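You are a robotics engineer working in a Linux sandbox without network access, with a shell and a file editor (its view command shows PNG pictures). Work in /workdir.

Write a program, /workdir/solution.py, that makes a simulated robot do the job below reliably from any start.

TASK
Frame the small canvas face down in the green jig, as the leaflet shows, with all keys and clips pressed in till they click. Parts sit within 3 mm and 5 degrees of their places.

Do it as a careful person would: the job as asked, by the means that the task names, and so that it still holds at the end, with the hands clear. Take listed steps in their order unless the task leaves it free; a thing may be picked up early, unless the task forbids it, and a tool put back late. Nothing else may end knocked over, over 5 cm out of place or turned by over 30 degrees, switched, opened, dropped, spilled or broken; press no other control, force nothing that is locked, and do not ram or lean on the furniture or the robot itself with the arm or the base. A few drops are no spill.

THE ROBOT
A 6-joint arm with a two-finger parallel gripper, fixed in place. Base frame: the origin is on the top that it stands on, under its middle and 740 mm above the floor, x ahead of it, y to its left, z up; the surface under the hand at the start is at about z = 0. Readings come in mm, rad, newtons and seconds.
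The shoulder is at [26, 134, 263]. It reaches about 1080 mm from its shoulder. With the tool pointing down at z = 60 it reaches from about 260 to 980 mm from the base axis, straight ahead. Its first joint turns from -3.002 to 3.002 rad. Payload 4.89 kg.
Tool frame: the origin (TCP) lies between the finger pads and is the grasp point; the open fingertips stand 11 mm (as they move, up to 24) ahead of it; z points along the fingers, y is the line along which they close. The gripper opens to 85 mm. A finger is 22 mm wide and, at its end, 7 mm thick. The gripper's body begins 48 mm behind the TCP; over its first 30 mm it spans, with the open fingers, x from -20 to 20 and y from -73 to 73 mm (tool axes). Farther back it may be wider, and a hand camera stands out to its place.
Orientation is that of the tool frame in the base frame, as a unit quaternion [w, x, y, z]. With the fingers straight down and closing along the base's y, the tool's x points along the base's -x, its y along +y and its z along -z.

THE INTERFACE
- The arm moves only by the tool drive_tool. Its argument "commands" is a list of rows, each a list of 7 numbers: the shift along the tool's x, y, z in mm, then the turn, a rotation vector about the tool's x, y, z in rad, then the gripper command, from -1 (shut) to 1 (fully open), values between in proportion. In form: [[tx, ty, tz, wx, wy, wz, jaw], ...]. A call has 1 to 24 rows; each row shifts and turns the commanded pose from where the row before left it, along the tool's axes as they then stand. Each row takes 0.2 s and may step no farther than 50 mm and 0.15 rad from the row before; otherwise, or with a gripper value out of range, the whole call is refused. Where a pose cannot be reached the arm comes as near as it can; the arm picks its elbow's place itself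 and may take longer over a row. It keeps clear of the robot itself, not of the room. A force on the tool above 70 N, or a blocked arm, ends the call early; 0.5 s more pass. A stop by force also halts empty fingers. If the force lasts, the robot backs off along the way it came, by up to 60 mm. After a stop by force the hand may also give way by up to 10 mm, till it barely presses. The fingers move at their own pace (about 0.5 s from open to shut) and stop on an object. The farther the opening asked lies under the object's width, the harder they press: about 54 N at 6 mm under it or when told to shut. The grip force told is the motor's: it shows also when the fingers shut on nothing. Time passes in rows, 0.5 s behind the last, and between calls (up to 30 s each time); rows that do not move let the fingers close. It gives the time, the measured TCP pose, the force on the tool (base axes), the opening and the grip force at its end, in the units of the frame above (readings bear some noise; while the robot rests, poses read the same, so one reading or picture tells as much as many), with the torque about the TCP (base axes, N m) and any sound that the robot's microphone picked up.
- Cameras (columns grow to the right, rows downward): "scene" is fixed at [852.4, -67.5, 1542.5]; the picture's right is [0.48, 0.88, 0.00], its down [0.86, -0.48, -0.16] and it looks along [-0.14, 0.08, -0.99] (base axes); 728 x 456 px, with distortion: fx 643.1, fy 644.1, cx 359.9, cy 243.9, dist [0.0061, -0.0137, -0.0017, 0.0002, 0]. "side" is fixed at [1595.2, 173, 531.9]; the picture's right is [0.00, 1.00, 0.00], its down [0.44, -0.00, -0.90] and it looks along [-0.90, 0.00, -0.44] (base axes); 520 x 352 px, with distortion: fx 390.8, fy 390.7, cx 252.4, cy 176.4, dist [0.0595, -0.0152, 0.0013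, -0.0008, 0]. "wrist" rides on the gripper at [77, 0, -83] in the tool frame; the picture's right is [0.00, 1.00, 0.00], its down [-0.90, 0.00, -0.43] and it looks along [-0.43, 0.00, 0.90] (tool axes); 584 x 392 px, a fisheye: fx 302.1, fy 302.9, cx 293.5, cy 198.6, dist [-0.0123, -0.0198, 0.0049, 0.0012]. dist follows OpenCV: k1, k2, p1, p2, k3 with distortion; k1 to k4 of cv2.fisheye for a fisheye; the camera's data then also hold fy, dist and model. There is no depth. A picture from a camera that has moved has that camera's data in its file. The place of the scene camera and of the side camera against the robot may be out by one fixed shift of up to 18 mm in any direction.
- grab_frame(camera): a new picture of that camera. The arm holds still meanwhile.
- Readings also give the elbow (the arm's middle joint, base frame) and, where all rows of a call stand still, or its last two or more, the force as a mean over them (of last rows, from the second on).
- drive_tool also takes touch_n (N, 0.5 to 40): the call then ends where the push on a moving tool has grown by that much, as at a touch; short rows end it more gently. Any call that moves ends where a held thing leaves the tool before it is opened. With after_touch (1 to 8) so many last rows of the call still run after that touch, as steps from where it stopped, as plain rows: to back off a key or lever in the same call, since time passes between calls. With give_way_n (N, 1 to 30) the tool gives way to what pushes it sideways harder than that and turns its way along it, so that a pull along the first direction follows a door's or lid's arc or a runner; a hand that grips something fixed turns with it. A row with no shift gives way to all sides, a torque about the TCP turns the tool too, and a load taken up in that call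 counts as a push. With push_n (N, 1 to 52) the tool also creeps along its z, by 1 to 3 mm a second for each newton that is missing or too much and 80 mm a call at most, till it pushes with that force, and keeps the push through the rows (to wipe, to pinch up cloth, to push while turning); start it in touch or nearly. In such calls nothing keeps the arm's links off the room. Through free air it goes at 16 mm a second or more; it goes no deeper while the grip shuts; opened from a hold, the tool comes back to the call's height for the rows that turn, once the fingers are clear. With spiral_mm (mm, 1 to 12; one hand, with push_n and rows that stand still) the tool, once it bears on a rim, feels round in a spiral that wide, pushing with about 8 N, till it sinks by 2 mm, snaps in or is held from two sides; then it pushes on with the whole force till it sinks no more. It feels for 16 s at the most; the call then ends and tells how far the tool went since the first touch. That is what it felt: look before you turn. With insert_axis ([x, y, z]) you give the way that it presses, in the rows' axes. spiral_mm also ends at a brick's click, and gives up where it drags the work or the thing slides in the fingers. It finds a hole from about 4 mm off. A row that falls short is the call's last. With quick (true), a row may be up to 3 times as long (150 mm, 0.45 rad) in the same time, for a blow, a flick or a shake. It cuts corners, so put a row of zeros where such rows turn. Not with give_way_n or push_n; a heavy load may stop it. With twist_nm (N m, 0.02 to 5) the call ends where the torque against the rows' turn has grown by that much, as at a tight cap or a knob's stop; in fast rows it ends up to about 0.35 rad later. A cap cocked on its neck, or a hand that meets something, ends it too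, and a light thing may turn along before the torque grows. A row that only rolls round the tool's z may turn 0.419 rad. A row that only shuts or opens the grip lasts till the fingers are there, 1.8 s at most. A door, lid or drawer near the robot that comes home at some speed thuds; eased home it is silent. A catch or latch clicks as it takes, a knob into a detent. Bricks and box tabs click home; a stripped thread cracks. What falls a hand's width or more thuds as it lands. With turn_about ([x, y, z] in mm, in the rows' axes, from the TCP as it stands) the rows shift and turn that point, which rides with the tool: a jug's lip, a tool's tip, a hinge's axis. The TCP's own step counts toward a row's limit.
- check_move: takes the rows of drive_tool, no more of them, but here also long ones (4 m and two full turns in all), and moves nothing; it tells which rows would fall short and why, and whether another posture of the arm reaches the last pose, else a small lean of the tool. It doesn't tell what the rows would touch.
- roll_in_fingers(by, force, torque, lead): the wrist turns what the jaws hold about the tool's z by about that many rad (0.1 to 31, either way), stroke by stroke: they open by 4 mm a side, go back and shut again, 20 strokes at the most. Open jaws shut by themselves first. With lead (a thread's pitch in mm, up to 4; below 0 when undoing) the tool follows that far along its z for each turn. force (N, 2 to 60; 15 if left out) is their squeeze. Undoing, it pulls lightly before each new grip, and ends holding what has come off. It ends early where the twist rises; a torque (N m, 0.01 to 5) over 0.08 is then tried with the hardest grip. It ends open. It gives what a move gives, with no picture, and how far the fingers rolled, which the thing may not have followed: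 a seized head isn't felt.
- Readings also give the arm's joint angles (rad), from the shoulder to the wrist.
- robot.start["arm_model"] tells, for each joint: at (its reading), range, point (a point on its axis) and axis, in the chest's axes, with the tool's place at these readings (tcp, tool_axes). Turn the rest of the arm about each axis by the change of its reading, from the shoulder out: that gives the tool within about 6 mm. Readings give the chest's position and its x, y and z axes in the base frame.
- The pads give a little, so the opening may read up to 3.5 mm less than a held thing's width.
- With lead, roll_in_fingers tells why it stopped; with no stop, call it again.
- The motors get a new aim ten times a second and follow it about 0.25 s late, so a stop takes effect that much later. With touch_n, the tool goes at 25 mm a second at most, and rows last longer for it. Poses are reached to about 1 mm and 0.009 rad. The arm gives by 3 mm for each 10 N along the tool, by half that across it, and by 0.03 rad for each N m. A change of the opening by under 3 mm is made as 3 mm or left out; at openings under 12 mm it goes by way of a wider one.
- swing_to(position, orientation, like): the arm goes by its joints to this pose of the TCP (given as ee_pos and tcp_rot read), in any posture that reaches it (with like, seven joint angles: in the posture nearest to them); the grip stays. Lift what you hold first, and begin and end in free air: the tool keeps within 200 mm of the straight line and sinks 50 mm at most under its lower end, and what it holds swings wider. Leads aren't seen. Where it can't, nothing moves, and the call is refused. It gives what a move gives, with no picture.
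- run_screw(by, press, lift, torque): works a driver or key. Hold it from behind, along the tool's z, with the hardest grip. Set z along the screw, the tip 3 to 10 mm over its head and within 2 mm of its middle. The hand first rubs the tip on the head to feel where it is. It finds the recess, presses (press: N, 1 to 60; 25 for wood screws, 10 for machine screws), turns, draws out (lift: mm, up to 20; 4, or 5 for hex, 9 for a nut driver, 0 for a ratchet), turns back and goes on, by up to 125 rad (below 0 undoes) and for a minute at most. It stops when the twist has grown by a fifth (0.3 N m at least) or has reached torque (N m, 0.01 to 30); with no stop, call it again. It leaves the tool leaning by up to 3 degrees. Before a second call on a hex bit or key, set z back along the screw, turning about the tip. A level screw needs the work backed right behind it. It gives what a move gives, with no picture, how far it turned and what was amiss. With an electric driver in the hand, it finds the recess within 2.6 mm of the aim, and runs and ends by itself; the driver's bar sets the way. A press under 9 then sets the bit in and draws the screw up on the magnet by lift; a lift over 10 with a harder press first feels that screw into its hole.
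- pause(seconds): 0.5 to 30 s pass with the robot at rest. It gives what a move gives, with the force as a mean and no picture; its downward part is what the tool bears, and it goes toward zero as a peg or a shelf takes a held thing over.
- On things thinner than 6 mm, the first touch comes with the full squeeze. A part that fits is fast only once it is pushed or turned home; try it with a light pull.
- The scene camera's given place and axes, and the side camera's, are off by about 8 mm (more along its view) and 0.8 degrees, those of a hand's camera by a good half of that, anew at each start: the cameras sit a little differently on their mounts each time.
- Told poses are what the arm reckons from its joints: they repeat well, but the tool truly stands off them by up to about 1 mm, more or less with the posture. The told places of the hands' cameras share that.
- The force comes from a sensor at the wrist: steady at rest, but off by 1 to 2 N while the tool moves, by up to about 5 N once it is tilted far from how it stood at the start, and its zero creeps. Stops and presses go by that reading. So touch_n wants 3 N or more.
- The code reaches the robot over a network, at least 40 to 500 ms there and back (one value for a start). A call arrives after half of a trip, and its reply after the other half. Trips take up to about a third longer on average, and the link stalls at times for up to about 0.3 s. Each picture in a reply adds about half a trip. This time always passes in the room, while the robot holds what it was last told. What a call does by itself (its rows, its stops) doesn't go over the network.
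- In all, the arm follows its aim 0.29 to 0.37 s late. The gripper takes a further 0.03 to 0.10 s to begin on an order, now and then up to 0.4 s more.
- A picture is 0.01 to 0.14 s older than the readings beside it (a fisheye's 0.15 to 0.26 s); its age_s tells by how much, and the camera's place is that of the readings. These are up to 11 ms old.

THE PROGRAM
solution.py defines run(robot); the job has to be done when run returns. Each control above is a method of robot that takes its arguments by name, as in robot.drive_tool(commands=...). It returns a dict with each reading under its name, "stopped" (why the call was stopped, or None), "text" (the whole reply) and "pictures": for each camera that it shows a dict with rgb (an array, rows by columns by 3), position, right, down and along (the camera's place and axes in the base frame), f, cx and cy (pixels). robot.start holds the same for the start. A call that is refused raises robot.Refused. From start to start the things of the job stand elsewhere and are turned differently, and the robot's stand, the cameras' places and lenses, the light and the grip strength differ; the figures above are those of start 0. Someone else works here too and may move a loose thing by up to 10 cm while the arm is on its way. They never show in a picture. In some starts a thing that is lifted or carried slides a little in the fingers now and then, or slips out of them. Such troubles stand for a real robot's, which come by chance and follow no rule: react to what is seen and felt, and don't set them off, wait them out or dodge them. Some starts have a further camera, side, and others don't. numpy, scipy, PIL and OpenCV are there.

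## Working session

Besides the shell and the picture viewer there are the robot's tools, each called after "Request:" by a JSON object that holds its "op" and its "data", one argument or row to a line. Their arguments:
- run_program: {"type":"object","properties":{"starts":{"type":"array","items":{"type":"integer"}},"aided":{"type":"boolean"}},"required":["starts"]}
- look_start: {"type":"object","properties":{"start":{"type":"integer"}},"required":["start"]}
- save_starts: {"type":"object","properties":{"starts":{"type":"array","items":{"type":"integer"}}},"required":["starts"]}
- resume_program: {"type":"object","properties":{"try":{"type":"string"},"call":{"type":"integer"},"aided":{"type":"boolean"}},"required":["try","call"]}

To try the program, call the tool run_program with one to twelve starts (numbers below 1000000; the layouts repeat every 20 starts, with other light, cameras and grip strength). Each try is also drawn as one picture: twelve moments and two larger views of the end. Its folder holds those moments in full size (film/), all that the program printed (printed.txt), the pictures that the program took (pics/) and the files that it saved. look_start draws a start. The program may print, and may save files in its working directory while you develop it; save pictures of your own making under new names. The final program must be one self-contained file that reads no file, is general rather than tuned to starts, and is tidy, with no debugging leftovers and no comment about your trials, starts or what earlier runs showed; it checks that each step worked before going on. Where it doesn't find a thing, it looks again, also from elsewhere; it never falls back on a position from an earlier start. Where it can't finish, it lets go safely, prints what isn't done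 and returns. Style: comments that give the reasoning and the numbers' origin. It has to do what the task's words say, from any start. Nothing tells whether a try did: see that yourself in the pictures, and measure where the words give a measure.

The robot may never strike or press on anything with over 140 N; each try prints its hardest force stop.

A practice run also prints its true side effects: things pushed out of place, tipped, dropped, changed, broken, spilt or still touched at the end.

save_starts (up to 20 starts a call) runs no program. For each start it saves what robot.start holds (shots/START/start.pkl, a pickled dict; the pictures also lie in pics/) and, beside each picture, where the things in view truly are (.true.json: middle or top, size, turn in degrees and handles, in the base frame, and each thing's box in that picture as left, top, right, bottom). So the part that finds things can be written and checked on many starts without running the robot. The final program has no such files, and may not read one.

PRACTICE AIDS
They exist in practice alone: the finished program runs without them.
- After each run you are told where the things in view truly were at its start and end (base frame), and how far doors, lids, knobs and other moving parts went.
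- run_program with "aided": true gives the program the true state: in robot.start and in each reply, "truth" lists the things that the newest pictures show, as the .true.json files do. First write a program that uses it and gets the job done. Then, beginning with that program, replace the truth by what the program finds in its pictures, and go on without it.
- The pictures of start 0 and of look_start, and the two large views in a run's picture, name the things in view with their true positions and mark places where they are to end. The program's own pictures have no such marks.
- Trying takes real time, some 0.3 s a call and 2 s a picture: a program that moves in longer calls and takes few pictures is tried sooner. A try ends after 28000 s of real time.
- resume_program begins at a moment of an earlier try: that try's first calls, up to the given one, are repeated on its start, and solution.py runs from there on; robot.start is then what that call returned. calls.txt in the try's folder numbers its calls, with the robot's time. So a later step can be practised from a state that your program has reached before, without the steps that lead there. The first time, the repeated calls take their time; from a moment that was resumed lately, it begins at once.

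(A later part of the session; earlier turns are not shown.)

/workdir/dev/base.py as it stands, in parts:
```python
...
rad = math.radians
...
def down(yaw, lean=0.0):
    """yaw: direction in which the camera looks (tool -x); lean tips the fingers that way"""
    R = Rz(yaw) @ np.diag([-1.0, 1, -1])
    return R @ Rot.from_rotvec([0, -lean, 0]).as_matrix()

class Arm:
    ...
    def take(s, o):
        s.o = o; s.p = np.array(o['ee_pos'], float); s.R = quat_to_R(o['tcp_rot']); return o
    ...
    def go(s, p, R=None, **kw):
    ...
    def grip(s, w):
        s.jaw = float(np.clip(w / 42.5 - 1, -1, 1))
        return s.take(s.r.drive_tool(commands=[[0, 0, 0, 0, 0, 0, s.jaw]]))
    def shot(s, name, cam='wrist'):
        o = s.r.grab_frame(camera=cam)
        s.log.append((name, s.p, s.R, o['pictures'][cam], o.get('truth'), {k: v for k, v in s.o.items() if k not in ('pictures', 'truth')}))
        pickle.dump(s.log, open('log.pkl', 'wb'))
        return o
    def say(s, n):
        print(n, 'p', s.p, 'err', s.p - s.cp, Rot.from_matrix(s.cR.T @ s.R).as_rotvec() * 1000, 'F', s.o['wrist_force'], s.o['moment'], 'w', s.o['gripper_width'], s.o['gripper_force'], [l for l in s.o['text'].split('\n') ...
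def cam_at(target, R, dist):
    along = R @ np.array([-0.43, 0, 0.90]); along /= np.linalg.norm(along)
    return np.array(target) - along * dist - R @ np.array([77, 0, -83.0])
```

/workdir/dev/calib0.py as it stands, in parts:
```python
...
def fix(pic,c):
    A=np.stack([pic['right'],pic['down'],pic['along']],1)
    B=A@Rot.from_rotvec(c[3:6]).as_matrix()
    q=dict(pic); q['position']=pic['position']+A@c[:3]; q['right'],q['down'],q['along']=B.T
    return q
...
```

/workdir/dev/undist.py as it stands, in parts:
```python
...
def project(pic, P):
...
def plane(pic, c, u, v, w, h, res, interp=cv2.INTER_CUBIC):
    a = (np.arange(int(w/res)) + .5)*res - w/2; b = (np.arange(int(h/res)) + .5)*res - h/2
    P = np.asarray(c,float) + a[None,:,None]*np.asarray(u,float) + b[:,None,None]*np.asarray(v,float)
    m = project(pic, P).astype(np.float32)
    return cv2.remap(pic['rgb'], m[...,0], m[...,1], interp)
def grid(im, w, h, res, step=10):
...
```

```bash
cd /workdir; head -32 runs/005_start0/printed.txt | cut -c1-200
```

```text
[-0.4   0.   -0.3  -3.66 -2.58 -3.32]
[-0.3   0.4   0.1  -1.68 -2.28 -3.02]
[-0.2   0.4   0.1  -1.68 -2.28 -3.02]
step 0.5
[-0.39  0.4  -0.38 -1.68 -2.28 -3.02] [0.  0.1 0.  0.  0.  0. ] [0.031, 0.387, 0.0, 2.035, 2.423, 1.569, -0.272]
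[ 0.43  0.21  0.34 -1.68 -2.28 -3.02] [ 0.   0.1 -0.1  0.   0.   0. ] [0.03, 0.386, 0.0, 2.032, 2.419, 1.569, -0.272]
[ 0.05  0.04  0.54 -1.68 -2.28 -3.02] [0. 0. 0. 0. 0. 0.] [0.03, 0.386, 0.0, 2.032, 2.419, 1.569, -0.272]
[ 0.5   0.26  0.53 -1.68 -2.28 -3.02] [0. 0. 0. 0. 0. 0.] [0.03, 0.386, 0.0, 2.032, 2.419, 1.569, -0.272]
[-0.46 -0.2  -0.24 -1.68 -2.28 -3.02] [-0.1  0.   0.   0.   0.   0. ] [0.03, 0.386, 0.0, 2.037, 2.423, 1.569, -0.274]
[-0.18  0.08 -0.07 -1.68 -2.28 -3.02] [0. 0. 0. 0. 0. 0.] [0.03, 0.386, 0.0, 2.037, 2.423, 1.569, -0.274]
step 1.2
[ 0.08 -0.13 -0.04 -1.68 -2.28 -3.02] [0. 0. 0. 0. 0. 0.] 
[-0.27 -0.11 -0.31 -1.68 -2.28 -3.02] [0. 0. 0. 0. 0. 0.] 
[-0.09 -0.51  0.35 -1.68 -2.28 -3.02] [0.3 0.7 0.  0.  0.  0. ] 
[-0.24  0.31  0.1  -1.68 -2.28 -3.02] [0. 0. 0. 0. 0. 0.] 
[ 0.42 -0.25  0.19 -1.68 -2.28 -3.02] [0. 0. 0. 0. 0. 0.] 
[-0.13  0.17  0.46 -1.68 -2.28 -3.02] [ 0.1 -0.1  0.   0.   0.   0. ] 
step 2
[-0.26 -0.07 -0.06 -1.68 -2.28 -3.02] [0. 0. 0. 0. 0. 0.] 
[ 0.53  0.25 -0.19 -1.68 -2.28 -3.02] [-0.1  0.   0.   0.   0.   0. ] 
[ 0.13 -0.34  0.48 -1.68 -2.28 -3.02] [-0.1 -0.1 -0.1  0.   0.   0. ] 
[ 0.08 -0.33  0.08 -1.68 -2.28 -3.02] [ 0.  -0.1 -0.1  0.   0.   0. ] 
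[ 0.29 -0.09  0.67 -1.68 -2.28 -3.02] [-0.1  0.  -0.1  0.   0.   0. ] 
[-0.36 -0.09 -0.59 -1.68 -2.28 -3.02] [0.1 0.  0.1 0.  0.  0. ] 
step 4
[-0.01 -0.6   0.4  -1.68 -2.28 -3.02] [ 0.   0.  -0.1  0.   0.   0. ] 
[ 0.16  0.   -0.07 -1.68 -2.28 -3.02] [0.  0.1 0.  0.  0.  0. ] 
[ 0.08 -0.01 -0.12 -1.68 -2.28 -3.02] [ 0.   0.  -0.1  0.   0.   0. ] 
[ 0.33 -0.24  0.48 -1.68 -2.28 -3.02] [-0.1 -0.1 -0.1  0.   0.   0. ] 
[-0.2  -0.39  0.4  -1.98 -0.3  -3.02] [ 0.1  -0.1   0.1   0.3  -1.98  0.  ] 
[ 0.22  0.02  0.12 -1.68 -2.28 -3.02] [-0.1  0.  -0.2  0.   0.   0. ] 
step 10
```

```bash
cd /workdir && cat >> dev/base.py <<'E'
def U(a): return np.array([math.cos(a), math.sin(a), 0.0])
def wrap(a): return (a + math.pi) % (2 * math.pi) - math.pi
def tip(w): return float(np.interp(w, [0, 20, 30, 40, 55, 70, 85], [24, 24, 23.3, 22.4, 20.1, 16.3, 11]))
def exact(a, p, R, tol=0.3, n=4):
    p = np.array(p, float)
    a.go(p, R)
    for i in range(n):
        e = p - a.p
        if np.linalg.norm(e[:2]) < tol: break
        a.go(a.cp + e * 0.8)
def near_yaw(y, p):
    """tool yaw within the roll range"""
    q1 = math.atan2(p[1], p[0] - 60) - math.asin(127 / math.hypot(p[1], p[0] - 60))
    return q1 + wrap(y - q1), q1
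def yaw_of(R): return math.atan2(R[1, 1], R[0, 1]) - math.pi / 2
def fly(a, p, y, z=130, lean=0):
    a.go([*a.cp[:2], max(z, a.cp[2])])
    y0, q0 = near_yaw(yaw_of(a.cR), a.cp); y1, q1 = near_yaw(y, p)
    if abs(y1 - y0) > 2.5: a.go([*(a.cp[:2] + p[:2]) / 2, z], down((y0 + y1) / 2))
    a.go([*p[:2], z], down(y1, lean))
JC = np.array([597.45, 109.77, 0]); JA = rad(45.05)
E
cat > dev/ex4.py <<'E'
def run(robot):
    a = Arm(robot)
    T = [t for t in robot.start['truth'] if 'moulding' in t['name']]
    a.go([575, 150, 330])
    for t, ta, off in ((T[0], JA + math.pi, 125), (T[2], JA, 125), (T[1], JA + math.pi / 2, 155), (T[3], JA - math.pi / 2, 155)):
        ya = rad(t['yaw']); c = np.array(t['centre'], float) - 3.5 * U(ya + math.pi / 2)
        g = JC - (off - 17) * U(ta + math.pi / 2)
        k = min((0, math.pi), key=lambda k: max(abs(near_yaw(ya + k, c)[0] - near_yaw(0, c)[1]), abs(near_yaw(ta + k, g)[0] - near_yaw(0, g)[1])))
        a.grip(48); fly(a, c, ya + k)
        a.go([*c[:2], 60]); a.go([*c[:2], 9 + 23], touch_n=5, step=3); a.say('down')
        a.grip(25); a.say('gripped')
        a.go([*c[:2], 130]); a.say('lifted'); a.shot('held')
        fly(a, g, ta + k); exact(a, [*g[:2], 32 + 12 + 27], down(ta + k)); a.shot('over')
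        a.go([*a.cp[:2], 32 + 12 - 2], touch_n=5, step=2); a.say('set')
        if a.p[2] > 46:
            a.take(robot.drive_tool(commands=[[0, 0, 0, 0, 0, 0, a.jaw]], push_n=10, spiral_mm=3)); print(a.o['text']); a.cp = a.p.copy()
        a.grip(48); a.say('open'); a.go([*a.cp[:2], 130]); o = a.shot('after')
        print([x for x in o['truth'] if 'moulding' in x['name']], g - 3.5 * U(ta - math.pi / 2))
    R = down(JA, rad(-20)); a.go(cam_at(JC, R, 300), R); a.shot('frame')
E
cat dev/base.py dev/ex4.py > solution.py
```

```text
(no output)
```

Request:
{"op": "run_program", "data": {
  "starts": [0],
  "aided": true
}}

```text
start 0: the program ran to its end; ended at 131 s after 81 calls; force stops 0; side effects: none; picture: runs/006_start0/film.png
truly, at the start (base frame, mm): long frame moulding middle [391.0, -26.0, 12.0], turned 136.0 degrees; short frame moulding middle [298.0, -134.0, 12.0], turned 134.0 degrees; long frame moulding middle [387.0, -135.0, 12.0], turned -46.0 degrees; short frame moulding middle [267.0, -258.0, 12.0], turned -25.0 degrees; small canvas middle [940.0, 392.0, 9.0], turned -121.0 degrees; dovetail key middle [782.0, 244.0, 8.0], turned -44.0 degrees; canvas clip middle [482.0, 278.0, 7.0], turned -42.0 degrees; dovetail key middle [807.0, 645.0, 8.0], turned 75.0 degrees; canvas clip middle [686.0, 357.0, 7.0], turned -128.0 degrees; dovetail key middle [816.0, 212.0, 8.0], turned 86.0 degrees; canvas clip middle [594.0, 388.0, 7.0], turned 110.0 degrees; dovetail key middle [610.0, 496.0, 8.0], turned 46.0 degrees; canvas clip middle [561.0, 464.0, 7.0], turned -150.0 degrees; leaflet middle [310.0, 310.0, 133.0], turned 48.0 degrees; clip holder middle [728.0, 488.0, 8.0], turned 45.0 degrees
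truly, at the end (base frame, mm): long frame moulding middle [523.0, 184.0, 24.0], turned -135.0 degrees; short frame moulding middle [298.0, -134.0, 12.0], turned 134.0 degrees; long frame moulding middle [400.0, -51.0, 12.0], turned -45.0 degrees; short frame moulding middle [503.0, 15.0, 24.0], turned -45.0 degrees; small canvas middle [940.0, 392.0, 9.0], turned -121.0 degrees; dovetail key middle [782.0, 244.0, 8.0], turned -44.0 degrees; canvas clip middle [482.0, 278.0, 7.0], turned -42.0 degrees; dovetail key middle [807.0, 645.0, 8.0], turned 75.0 degrees; canvas clip middle [686.0, 357.0, 7.0], turned -128.0 degrees; dovetail key middle [816.0, 212.0, 8.0], turned 86.0 degrees; canvas clip middle [594.0, 388.0, 7.0], turned 110.0 degrees; dovetail key middle [610.0, 496.0, 8.0], turned 46.0 degrees; canvas clip middle [561.0, 464.0, 7.0], turned -150.0 degrees; leaflet middle [338.0, 317.0, 133.0], turned 50.0 degrees; clip holder middle [728.0, 488.0, 8.0], turned 45.0 degrees
op_z': [12.0, 36.0]}, {'name': 'short frame moulding', 'centre': [298.0, -134.0, 12.0], 'size': [250.0, 41.0, 24.0], 'yaw': 134.0, 'tilt': 0, 'foot_top_z': [0.0, 24.0]}, {'name': 'long frame moulding', 'centre': [400.0, -51.0, 12.0], 'size': [310.0, 41.0, 24.0], 'yaw': -45.0, 'tilt': 0, 'foot_top_z': [0.0, 24.0]}, {'name': 'short frame moulding', 'centre': [267.0, -258.0, 12.0], 'size': [250.0, 41.0, 24.0], 'yaw': -25.0, 'tilt': 0, 'foot_top_z': [0.0, 24.0]}] [692.47 204.96   0.  ]
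down p [ 264.6 -259.    29.1] err [-0.92  2.17 -2.9 ] [2.82 3.47 5.13] F [0.0, 0.2, 0.2] [-0.04, -0.01, 0.01] w 48.0 0.0 []
gripped p [ 264.6 -259.    29.6] err [-0.92  2.17 -2.4 ] [ 1.95 -0.43 -3.11] F [-1.4, 6.0, 18.6] [-0.38, -0.28, 0.01] w 34.1 53.5 []
lifted p [ 264.7 -259.   127.7] err [-0.82  2.17 -2.3 ] [ 2.39  1.52 -5.07] F [-0.1, -0.2, -1.7] [0.03, 0.0, -0.01] w 34.1 53.1 []
STOP stopped in row 12: the force on the tool changed by as much as was asked; the commanded pose now lies on the row's line, as far along as the tool got
set p [499.1  12.4  50.9] err [0. 0. 0.] [0. 0. 0.] F [0.4, 0.5, -1.3] [-0.01, -0.03, -0.12] w 34.1 52.7 []
time_s: 125.2
ee_pos: [499.4, 13.8, 41.8]
tcp_rot: [-0.003, 0.379, 0.925, 0.002]
wrist_force: [-0.2, -0.1, 2.3]
mean force: [-0.35, 1.16, 5.93]
moment: [0.21, 0.27, 0.05]
gripper_width: 34.1
gripper_force: 53.1
joint angles: [-0.281, 0.429, 0.0, 2.339, 2.763, 1.566, 0.497]
elbow: [231.9, -42.0, 649.1]
joints allow a turn about the tool's z of: [2.443, -3.491]
the tool went since the first touch: [0.3, 1.3, -6.5]
chest position: [0.2, -0.0, 263.1]
chest axes: [[1.0, 0.0, 0.0], [0.0, 1.0, 0.0], [0.0, 0.0, 1.0]]
stopped in row 1: it sank and bears again, or is held from two sides; the commanded pose is now the measured one
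open p [499.4  13.8  41.7] err [ 0.   0.  -0.1] [-2.16  5.23 -8.16] F [-0.2, 0.2, 0.2] [-0.03, -0.02, 0.0] w 48.0 0.1 []
[{'name': 'long frame moulding', 'centre': [523.0, 184.0, 24.0], 'size': [310.0, 41.0, 24.0], 'yaw': -135.0, 'tilt': 0, 'foot_top_z': [12.0, 36.0]}, {'name': 'short frame moulding', 'centre': [298.0, -134.0, 12.0], 'size': [250.0, 41.0, 24.0], 'yaw': 134.0, 'tilt': 0, 'foot_top_z': [0.0, 24.0]}, {'name': 'long frame moulding', 'centre': [400.0, -51.0, 12.0], 'size': [310.0, 41.0, 24.0], 'yaw': -45.0, 'tilt': 0, 'foot_top_z': [0.0, 24.0]}, {'name': 'short frame moulding', 'centre': [503.0, 15.0, 24.0], 'size': [250.0, 41.0, 24.0], 'yaw': -45.0, 'tilt': 0, 'foot_top_z': [12.0, 36.0]}] [502.43  14.58   0.  ]
```

```bash
cd /workdir; grep -v "^\[{" runs/006_start0/printed.txt | cut -c1-250 | head -50
```

```text
down p [393.8 -24.   31.9] err [ 0.37 -0.52 -0.1 ] [ 0.75  1.85 -5.45] F [0.2, -0.1, 0.4] [0.01, 0.03, 0.02] w 48.0 0.2 []
gripped p [393.7 -23.9  32. ] err [ 0.27 -0.42  0.  ] [0.75 1.85 2.72] F [-0.1, -0.2, 0.5] [0.02, 0.0, 0.01] w 34.1 43.6 []
lifted p [393.2 -23.6 130.5] err [-0.23 -0.12  0.5 ] [2.6  1.1  2.72] F [0.3, -0.2, -1.7] [0.02, 0.05, -0.01] w 34.1 43.1 []
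STOP stopped in row 15: the force on the tool changed by as much as was asked; the commanded pose now lies on the row's line, as far along as the tool got
set p [520.6 186.   44.3] err [0. 0. 0.] [0. 0. 0.] F [0.2, 0.7, 0.4] [0.06, -0.08, 0.08] w 34.1 43.4 []
open p [520.5 186.   44.2] err [-0.1  0.  -0.1] [0. 0. 0.] F [0.3, -0.1, 0.4] [0.02, 0.05, 0.02] w 48.0 0.1 []
down p [ 384.6 -137.5   31.9] err [ 0.12 -0.07 -0.1 ] [ 1.84 -0.78  2.73] F [-0.1, -0.1, -0.2] [0.01, -0.01, 0.02] w 48.0 0.1 []
gripped p [ 384.6 -137.5   31.9] err [ 0.12 -0.07 -0.1 ] [ 1.84 -0.78  2.73] F [-0.2, -0.2, -0.2] [0.03, -0.03, 0.02] w 25.1 0.0 []
lifted p [ 384.5 -137.5  130.9] err [ 0.02 -0.07  0.9 ] [ 1.06 -2.62  2.73] F [-0.5, 0.0, -0.7] [0.0, -0.07, -0.01] w 25.1 0.0 []
set p [673.5  33.3  42.2] err [-0.09 -0.39  0.2 ] [1.85 0.77 0.38] F [0.0, 0.5, 0.3] [-0.08, 0.0, 0.02] w 25.1 0.1 []
open p [673.4  33.3  42.1] err [-0.19 -0.39  0.1 ] [1.85 0.77 0.38] F [0.0, 0.3, 0.1] [-0.06, 0.0, 0.02] w 48.0 0.1 []
down p [ 300.8 -131.3   67. ] err [ 0.28  0.27 35.  ] [0.   0.   0.11] F [-0.1, 0.1, -0.2] [-0.01, 0.0, 0.0] w 48.0 0.1 []
gripped p [ 300.8 -131.3   67. ] err [ 0.28  0.27 35.  ] [0.   0.   0.11] F [0.0, -0.2, -0.2] [0.03, 0.01, 0.01] w 25.1 0.1 []
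lifted p [ 300.  -130.7  164.7] err [-0.52  0.87 34.7 ] [ 0.28 -4.47  0.89] F [-0.3, 0.4, -0.4] [-0.05, -0.04, -0.01] w 25.1 0.1 []
set p [694.9 207.8  76.8] err [-0.05  0.36 34.8 ] [-0.76 -1.85 -0.48] F [-0.2, -0.2, 0.0] [0.01, -0.03, 0.0] w 25.1 0.1 []
time_s: 93.2
ee_pos: [692.2, 209.3, 36.2]
tcp_rot: [0.001, 0.389, 0.921, -0.001]
wrist_force: [1.2, -5.0, 8.4]
mean force: [-0.27, -0.26, 6.78]
moment: [-0.02, 0.01, 0.02]
gripper_width: 25.1
gripper_force: 1.3
joint angles: [0.119, 0.759, 0.0, 1.658, 2.417, 1.576, 0.918]
elbow: [349.0, 41.9, 571.8]
joints allow a turn about the tool's z of: [2.094, -3.84]
the tool went since the first touch: [-2.7, 1.9, 0.0]
chest position: [0.2, -0.0, 263.1]
chest axes: [[1.0, 0.0, 0.0002], [0.0, 1.0, 0.0001], [-0.0002, -0.0001, 1.0]]
open p [692.  209.3  36.3] err [-0.2  0.   0.1] [ 2.93 -3.38 14.75] F [-0.2, 0.1, -0.4] [-0.01, -0.03, -0.01] w 48.0 0.1 []
down p [ 264.6 -259.    29.1] err [-0.92  2.17 -2.9 ] [2.82 3.47 5.13] F [0.0, 0.2, 0.2] [-0.04, -0.01, 0.01] w 48.0 0.0 []
gripped p [ 264.6 -259.    29.6] err [-0.92  2.17 -2.4 ] [ 1.95 -0.43 -3.11] F [-1.4, 6.0, 18.6] [-0.38, -0.28, 0.01] w 34.1 53.5 []
lifted p [ 264.7 -259.   127.7] err [-0.82  2.17 -2.3 ] [ 2.39  1.52 -5.07] F [-0.1, -0.2, -1.7] [0.03, 0.0, -0.01] w 34.1 53.1 []
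STOP stopped in row 12: the force on the tool changed by as much as was asked; the commanded pose now lies on the row's line, as far along as the tool got
set p [499.1  12.4  50.9] err [0. 0. 0.] [0. 0. 0.] F [0.4, 0.5, -1.3] [-0.01, -0.03, -0.12] w 34.1 52.7 []
time_s: 125.2
ee_pos: [499.4, 13.8, 41.8]
tcp_rot: [-0.003, 0.379, 0.925, 0.002]
wrist_force: [-0.2, -0.1, 2.3]
mean force: [-0.35, 1.16, 5.93]
moment: [0.21, 0.27, 0.05]
gripper_width: 34.1
gripper_force: 53.1
joint angles: [-0.281, 0.429, 0.0, 2.339, 2.763, 1.566, 0.497]
elbow: [231.9, -42.0, 649.1]
joints allow a turn about the tool's z of: [2.443, -3.491]
the tool went since the first touch: [0.3, 1.3, -6.5]
chest position: [0.2, -0.0, 263.1]
chest axes: [[1.0, 0.0, 0.0], [0.0, 1.0, 0.0], [0.0, 0.0, 1.0]]
stopped in row 1: it sank and bears again, or is held from two sides; the commanded pose is now the measured one
```

```bash
cd /workdir && python3 - <<'E'
import pickle,numpy as np
L=pickle.load(open('runs/006_start0/log.pkl','rb'))
for l in L:
    print(l[0],l[5]['time_s'],l[5]['joint angles'],[(t['name'][:5],t['centre'][:2],t['yaw']) for t in l[4] if 'leaf' in t['name'] or 'long' in t['name']])
E
```

```text
held 11.7 [-0.483, -0.065, 0.0, 2.566, 2.499, 1.571, 0.288] [('long ', [391.0, -26.0], 136.0), ('long ', [387.0, -135.0], -46.0), ('leafl', [338.0, 317.0], 50.0)]
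over 20.5 [0.112, 0.429, 0.0, 2.173, 2.601, 1.571, -0.674] [('long ', [523.0, 184.0], -135.0), ('long ', [387.0, -135.0], -46.0), ('leafl', [338.0, 317.0], 50.0)]
after 26.9 [0.11, 0.295, 0.0, 2.14, 2.436, 1.571, -0.675] [('long ', [523.0, 184.0], -135.0), ('long ', [387.0, -135.0], -46.0), ('leafl', [338.0, 317.0], 50.0)]
held 38.0 [-0.789, -0.017, 0.0, 2.524, 2.51, 1.573, 0.016] [('long ', [523.0, 184.0], -135.0), ('long ', [400.0, -51.0], -45.0)]
over 46.7 [-0.162, 0.614, 0.0, 1.819, 2.433, 1.573, -0.949] [('long ', [523.0, 184.0], -135.0), ('long ', [400.0, -51.0], -45.0), ('leafl', [338.0, 317.0], 50.0)]
after 52.7 [-0.164, 0.51, 0.0, 1.792, 2.304, 1.573, -0.951] [('long ', [523.0, 184.0], -135.0), ('long ', [400.0, -51.0], -45.0), ('leafl', [338.0, 317.0], 50.0)]
held 64.1 [-1.012, -0.403, 0.0, 2.656, 2.257, 1.571, -0.209] [('long ', [523.0, 184.0], -135.0), ('long ', [400.0, -51.0], -45.0)]
over 69.4 [0.115, 0.648, 0.0, 1.63, 2.278, 1.573, 0.899] [('long ', [523.0, 184.0], -135.0), ('long ', [400.0, -51.0], -45.0), ('leafl', [338.0, 317.0], 50.0)]
after 95.9 [0.12, 0.611, 0.0, 1.625, 2.236, 1.571, 0.902] [('long ', [523.0, 184.0], -135.0), ('long ', [400.0, -51.0], -45.0), ('leafl', [338.0, 317.0], 50.0)]
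held 108.4 [-1.318, -0.066, 0.0, 2.58, 2.513, 1.574, -0.887] [('long ', [523.0, 184.0], -135.0), ('long ', [400.0, -51.0], -45.0)]
over 116.5 [-0.283, 0.344, 0.0, 2.332, 2.672, 1.571, 0.501] [('long ', [523.0, 184.0], -135.0), ('long ', [400.0, -51.0], -45.0), ('leafl', [338.0, 317.0], 50.0)]
after 127.4 [-0.281, 0.185, 0.0, 2.293, 2.475, 1.566, 0.497] [('long ', [523.0, 184.0], -135.0), ('long ', [400.0, -51.0], -45.0), ('leafl', [338.0, 317.0], 50.0)]
frame 130.6 [0.073, 0.447, 0.0, 1.653, 1.827, 1.796, -0.696] [('long ', [523.0, 184.0], -135.0), ('long ', [400.0, -51.0], -45.0), ('leafl', [338.0, 317.0], 50.0)]
```

View /workdir/runs/006_start0/film.png

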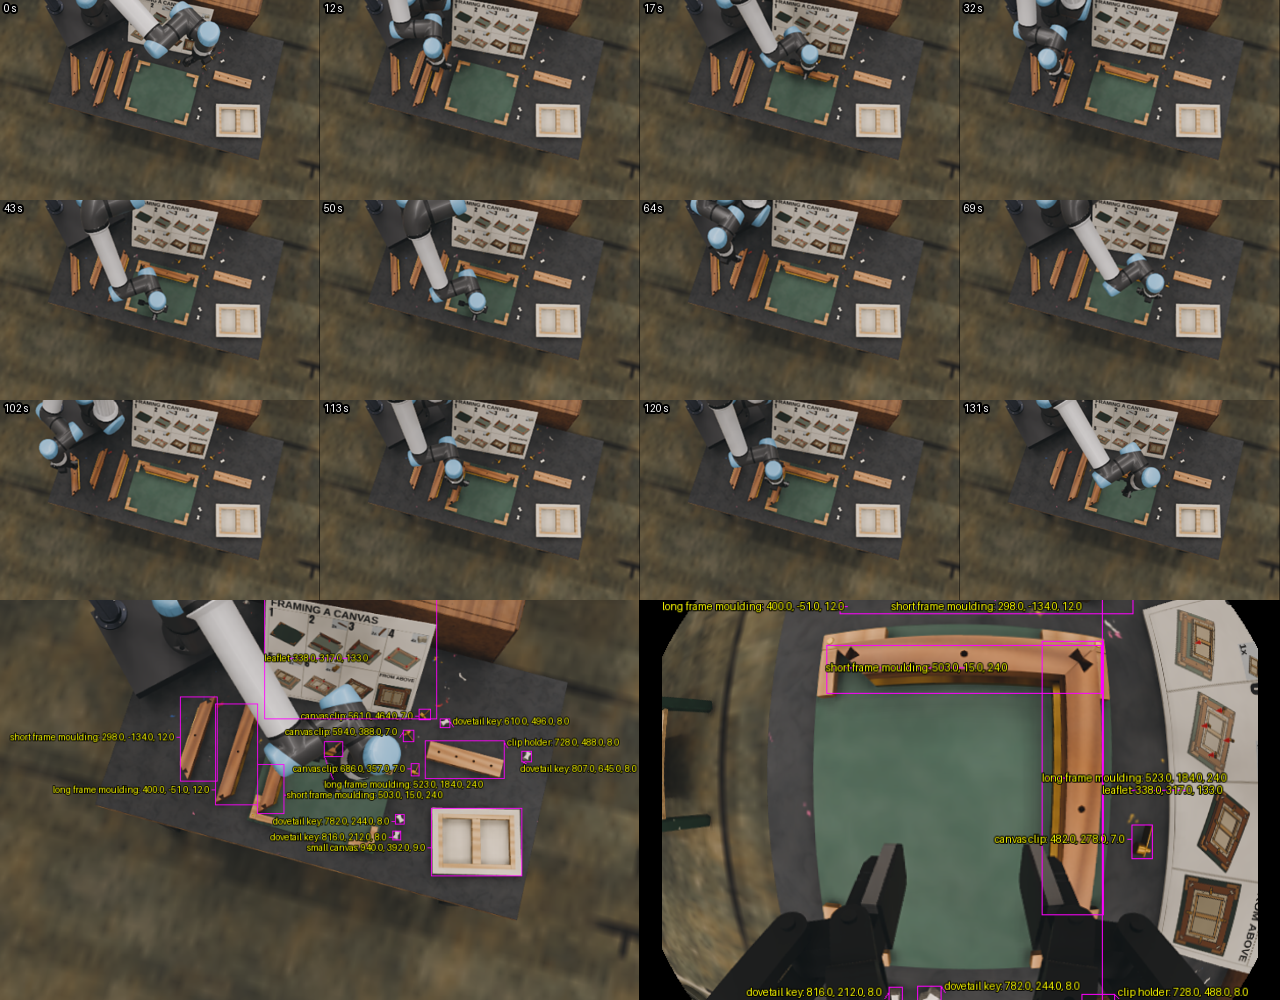

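```bash
cd /workdir && python3 - <<'E'
import sys; sys.path.insert(0,'dev')
from calib0 import *
import json
c=np.load('dev/c1.npy')
L3=pickle.load(open('runs/003_start0/log.pkl','rb'))
def draw(p,ctr,yaw,depth):
    im=cv2.resize(p['rgb'][:,:,::-1],None,fx=1,fy=1)
    a=np.radians(yaw); u=np.array([np.cos(a),np.sin(a),0]); b=np.array([-u[1],u[0],0]); ctr=np.array([*ctr[:2],0.])
    f=ctr-b*96.5
    for quad in ([f-u*210,f+u*210,f+u*210+b*depth+[0,0,265],f-u*210+b*depth+[0,0,265]],[f-u*210,f+u*210,f+u*210+b*193,f-u*210+b*193]):
        for A,B in zip(quad,quad[1:]+quad[:1]):
            for uv in project(p,A+np.linspace(0,1,25)[:,None]*(B-A)): cv2.circle(im,tuple(np.round(uv).astype(int)),1,(0,0,255),-1)
    return im
ims=[draw(fix(L3[i][3],c),[310,310],48,d) for i,d in ((0,135),(10,135),(1,135),(4,135))]
cv2.imwrite('view/a.png',np.vstack([np.hstack(ims[:2]),np.hstack(ims[2:])]))
print([t for t in json.load(open('shots/4/pics/000_scene.true.json'))['things'] if t['name'] in('proof sheet','mounted print')])
E
```

```text
[{'name': 'mounted print', 'centre': [105.0, 642.0, 56.0], 'size': [260.0, 340.0, 3.0], 'yaw': 137.0, 'tilt': 0, 'foot_top_z': [54.0, 57.0]}, {'name': 'proof sheet', 'centre': [35.0, 672.0, 160.0], 'corners': [[4.0, 493.0, 160.0], [214.0, 703.0, 160.0], [66.0, 851.0, 160.0], [-144.0, 641.0, 160.0]], 'top_z': 161.0, 'own_corners': [[214.0, 703.0, 160.0], [66.0, 851.0, 160.0], [-144.0, 641.0, 160.0], [4.0, 493.0, 160.0]], 'lies_open': 1.0, 'box': [383, -1, 493, 26]}]
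```

View /workdir/view/a.png

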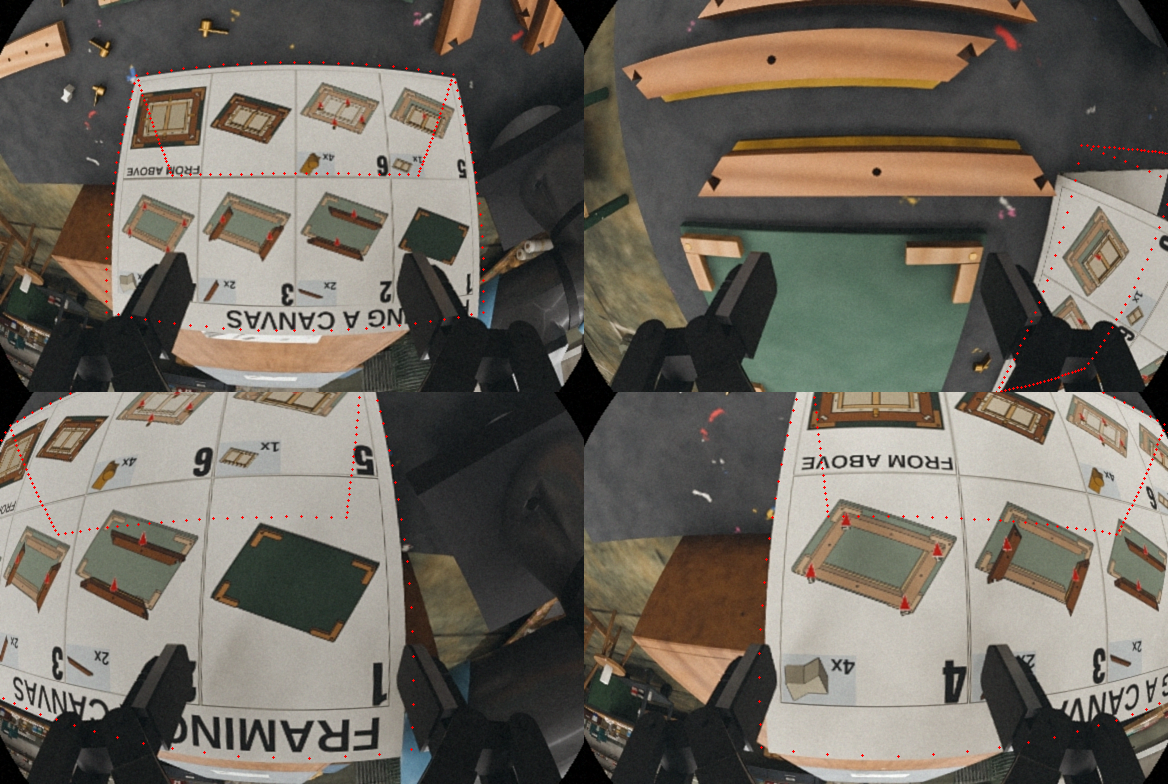

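```bash
cd /workdir && python3 - <<'E'
import pickle,numpy as np
for l in pickle.load(open('runs/003_start0/log.pkl','rb')):
    print(l[0],l[1],[(t['centre'][:2],t['yaw']) for t in l[4] if 'leaf' in t['name']])
for l in pickle.load(open('runs/004_start0/log.pkl','rb')):
    if l[0] in('mould','corner','side','scene','holder'): print(l[0],l[5]['joint angles'][:4],[(t['centre'][:2],t['yaw']) for t in l[4] if 'leaf' in t['name']])
E
```

```text
leaf [421.1 210.1 299.9] [([310.0, 310.0], 48.0)]
leaf [218.7 189.8 245.1] [([311.0, 310.0], 48.0)]
leaf [286.3 264.2 245.4] [([311.0, 310.0], 48.0)]
leaf [353.5 339.  245.9] [([311.0, 310.0], 48.0)]
leaf [419.9 413.1 246.4] [([311.0, 310.0], 48.0)]
leaf [469.8 366.9 145.2] [([311.0, 310.0], 48.0)]
leaf [402.7 294.3 146.4] [([311.0, 310.0], 48.0)]
leaf [335.8 218.8 145.7] [([311.0, 310.0], 48.0)]
leaf [269.2 145.2 145.7] [([325.0, 312.0], 49.0)]
jig [519.8 100.  250.1] [([326.0, 312.0], 49.0)]
mould [391.2 -25.8 149.7] [([341.0, 316.0], 50.0)]
mould [391.1 -26.   59.3] [([341.0, 316.0], 50.0)]
mould [ 470.3 -100.7   50.8] [([341.0, 316.0], 50.0)]
key [782.1 244.7  44.9] [([341.0, 316.0], 50.0)]
clip [686.  356.6  45.1] [([341.0, 316.0], 50.0)]
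clip [685.6 356.5  44.7] [([341.0, 316.0], 50.0)]
clip [686.2 357.   44.9] [([341.0, 316.0], 50.0)]
holder [727.8 487.4  59.5] [([341.0, 316.0], 50.0)]
canvas [890.6 380.6 119. ] []
corner [-0.405, 0.456, 0.0, 2.032] [([334.0, 318.0], 49.0)]
corner [-0.255, 0.459, 0.0, 2.058] [([334.0, 318.0], 49.0)]
corner [-0.005, 0.848, 0.0, 1.3] []
corner [0.101, 0.885, 0.0, 1.225] []
corner [0.272, 0.649, 0.0, 1.7] [([334.0, 318.0], 49.0)]
corner [0.387, 0.714, 0.0, 1.55] [([334.0, 318.0], 49.0)]
side [0.03, 0.426, 0.0, 2.046] [([334.0, 318.0], 49.0)]
holder [0.41, 1.009, 0.0, 0.929] [([334.0, 318.0], 49.0)]
holder [0.487, 1.143, 0.0, 0.632] [([334.0, 318.0], 49.0)]
holder [0.532, 0.981, 0.0, 1.016] [([334.0, 318.0], 49.0)]
mould [-0.571, 0.251, 0.0, 2.351] [([334.0, 318.0], 49.0)]
mould [-0.618, 0.452, 0.0, 2.016] []
mould [-0.342, 0.422, 0.0, 2.15] [([334.0, 318.0], 49.0)]
mould [-0.752, 0.284, 0.0, 2.412] []
mould [-0.593, 0.339, 0.0, 2.208] []
side [0.049, 0.723, 0.0, 1.216] []
side [0.049, 0.724, 0.0, 1.211] []
side [0.049, 0.723, 0.0, 1.218] []
side [0.072, 0.693, 0.0, 1.855] []
scene [0.072, 0.693, 0.0, 1.855] []
```

```bash
cd /workdir && cat > dev/kin0.py <<'E'
import numpy as np, math, json, glob, pickle
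from scipy.spatial.transform import Rotation as Rot
def things(s):
    out=[]
    for f in glob.glob(f'/workdir/shots/{s}/pics/*.true.json'):
        for t in json.load(open(f))['things']:
            if not any(o['name']==t['name'] and o['centre']==t['centre'] for o in out): out.append(t)
    return out
def ik(p,z):
    W=p-242*z-[60,0,263]; rho=np.hypot(W[...,0],W[...,1]); q1=np.arctan2(W[...,1],W[...,0])-np.arcsin(np.clip(134/rho,-1,1))
    e=np.stack([np.cos(q1),np.sin(q1),0*q1],-1); n=np.stack([-np.sin(q1),np.cos(q1),0*q1],-1)
    d=np.cross(z,n); d/=np.linalg.norm(d,axis=-1,keepdims=True)
    V=W-100*d; r=np.sum(V*e,-1); h=V[...,2]; c=(r*r+h*h-425**2-392**2)/(2*425*392)
    q3=np.arccos(np.clip(c,-1,1)); q2=np.arctan2(r,h)-np.arctan2(392*np.sin(q3),425+392*np.cos(q3))
    return q1,q2,q3,e,n,d
def board_dist(P,L):
    c,a=L; u=np.array([math.cos(a),math.sin(a),0]); b=np.array([-u[1],u[0],0]); f=np.array([c[0],c[1],0])-96.5*b
    s=(b*137+[0,0,265])/298.3; D=P-f
    return np.linalg.norm(D-np.clip(D@u,-210,210)[...,None]*u-np.clip(D@s,0,298.3)[...,None]*s,axis=-1)
def clear(p,z,L,shoulder=True):
    q1,q2,q3,e,n,d=ik(p,z); S=np.array([60,0,263.]); up=np.array([0,0,1.])
    ua=e*np.sin(q2)[...,None]+up*np.cos(q2)[...,None]; E=S+425*ua; W=p-242*z; V=W-100*d
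    caps=[(S+138*n,S+138*n+400*ua,50),(E+27*n,E+147*n,55),(E+7*n,V-127*n,38),(V-140*n,V,40),(V,W+10*d,40),(W-20*z,p-100*z,40),(p-90*z,p-50*z,30),(p-50*z,p+10*z,14)]
    if shoulder: caps.append((S+38*n,S+158*n,60))
    t=np.linspace(0,1,21)[:,None,None]
    m=np.min([board_dist(A+t*(B-A),L).min(0)-r for A,B,r in caps],0)
    return np.where(q3>0.15,m,-99)
if __name__=='__main__':
    az,le=np.meshgrid(np.radians(np.arange(0,360,10)),np.radians(np.arange(0,61,5))); az=az.ravel(); le=le.ravel()
    Z=np.stack([np.sin(le)*np.cos(az),np.sin(le)*np.sin(az),-np.cos(le)],-1)
    for s in range(20):
        T=things(s); lf=[t for t in T if t['name']=='leaflet']
        if not lf: print(s,'no leaflet',len(T)); continue
        c=np.array(lf[0]['centre'][:2]); a=math.radians(lf[0]['yaw']); u=np.array([math.cos(a),math.sin(a)])
        ph=np.radians(np.arange(-80,70,2)); n=np.stack([-np.sin(ph),np.cos(ph),0*ph],-1)
        def sweep(L): return min(board_dist(np.array([60,0,263.])+n*k,L).min() for k in (100,130,158))-60
        need=next(d for d in range(0,300,5) if sweep((c+u*d,a))>=8)
        row=[]
        for t in T:
            if t['name'] in('dovetail key','canvas clip','small canvas'):
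                r=[]
                for d in sorted({0,need}):
                    m=clear(np.array([*t['centre'][:2],7.])-Z*15,Z,(c+u*d,a)); ok=m>8
                    r.append(int(round(math.degrees(le[ok].min()))) if ok.any() else f'X{m.max():.0f}')
                if any(x!=0 for x in r): row.append((t['name'][-4:],[int(v) for v in t['centre'][:2]],r))
        print(s,len([t for t in T if t['name'] in('dovetail key','canvas clip')]),'sweep %.0f shift %d'%(sweep((c,a)),need),row)
E
python3 dev/kin0.py
```

```text
0 8 sweep -21 shift 35 [('nvas', [940, 392], ['X-9', 30]), (' key', [807, 645], ['X0', 'X0'])]
1 8 sweep 49 shift 0 [('clip', [955, 524], [35]), (' key', [826, 623], [35])]
2 8 sweep -59 shift 125 [('nvas', [864, 338], [5, 0]), ('clip', [523, 416], [0, 'X-8']), (' key', [857, 163], [15, 0]), ('clip', [546, 543], [0, 5]), ('clip', [772, 594], [5, 5]), (' key', [558, 455], [0, 'X2'])]
3 8 sweep -4 shift 15 [('clip', [455, 497], [20, 25]), ('clip', [796, 489], [10, 5]), (' key', [837, 634], ['X-18', 'X-12']), ('clip', [927, 541], ['X-10', 'X-2'])]
4 8 sweep -23 shift 40 [('nvas', [917, 339], ['X3', 5]), ('clip', [500, 469], [10, 20]), (' key', [842, 476], ['X0', 10]), ('clip', [707, 645], [20, 10]), (' key', [888, 545], ['X-16', 'X1']), (' key', [505, 575], [5, 15])]
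5 8 sweep 49 shift 0 [(' key', [546, 588], [10]), ('clip', [788, 644], [25])]
6 no leaflet 13
7 no leaflet 13
8 8 sweep -58 shift 75 [('nvas', [949, 349], ['X-4', 'X5']), (' key', [564, 381], [0, 'X4']), ('clip', [840, 450], [5, 5]), (' key', [848, 92], ['X4', 0]), ('clip', [568, 531], [0, 10]), (' key', [852, 221], [15, 0]), (' key', [870, 568], [35, 35])]
9 8 sweep 8 shift 0 [('nvas', [465, 872], [30]), (' key', [291, 965], ['X-11']), (' key', [277, 900], [20])]
10 8 sweep 37 shift 0 [('clip', [861, 606], [20]), ('clip', [705, 640], [5])]
11 no leaflet 0
12 8 sweep 8 shift 5 [('clip', [58, 892], [5, 5])]
13 8 sweep 31 shift 0 [(' key', [970, 490], ['X-18']), (' key', [879, 529], ['X6'])]
14 no leaflet 13
15 8 sweep -14 shift 30 [('nvas', [913, 327], [30, 0]), (' key', [809, 464], [15, 0]), (' key', [879, 576], ['X-18', 'X-4'])]
16 8 sweep 6 shift 5 [(' key', [128, 935], [25, 25]), (' key', [107, 891], [10, 5])]
17 no leaflet 13
18 8 sweep -59 shift 75 [('nvas', [840, 291], [15, 0]), ('clip', [904, 519], ['X-5', 'X-5']), (' key', [525, 456], [5, 25]), ('clip', [507, 311], ['X6', 'X6']), ('clip', [947, 466], ['X-17', 'X-16']), (' key', [486, 397], [20, 55])]
19 8 sweep 70 shift 0 [('nvas', [934, 397], [10])]
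```

```bash
cd /workdir && python3 - <<'E'
import sys; sys.path.insert(0,'dev')
from undist import *
from kin0 import *
print('block check', clear(np.array([[890.6,380.6,119.]]),np.array([[0,0,-1.]]),((341,316),math.radians(50))))
ims=[]
for s,J,a in ((4,(597,110),45),(17,(597,110),45),(7,(170+0,760-0),90),(2,(562,75),45)):
    d=pickle.load(open(f'shots/{s}/start.pkl','rb')); p=d['pictures']['scene']
    if s==7: J=(345,400)
    a=np.radians(a); u=np.array([np.cos(a),np.sin(a),0]); v=np.array([-u[1],u[0],0])
    im=grid(plane(p,np.array([*J,0.])+v*250,u,-v,1500,1100,2.2)[:,:,::-1],1500,1100,2.2,100)
    ims.append(im)
cv2.imwrite('view/a.png',np.vstack([np.hstack(ims[:2]),np.hstack(ims[2:])]))
d=pickle.load(open(f'shots/4/start.pkl','rb'))
ims=[pickle.load(open(f'shots/{s}/start.pkl','rb'))['pictures']['side']['rgb'][:,:,::-1] for s in (2,4,7,17)]
cv2.imwrite('view/b.png',np.vstack([np.hstack(ims[:2]),np.hstack(ims[2:])]))
E
```

```text
block check [-11.81597079]
```

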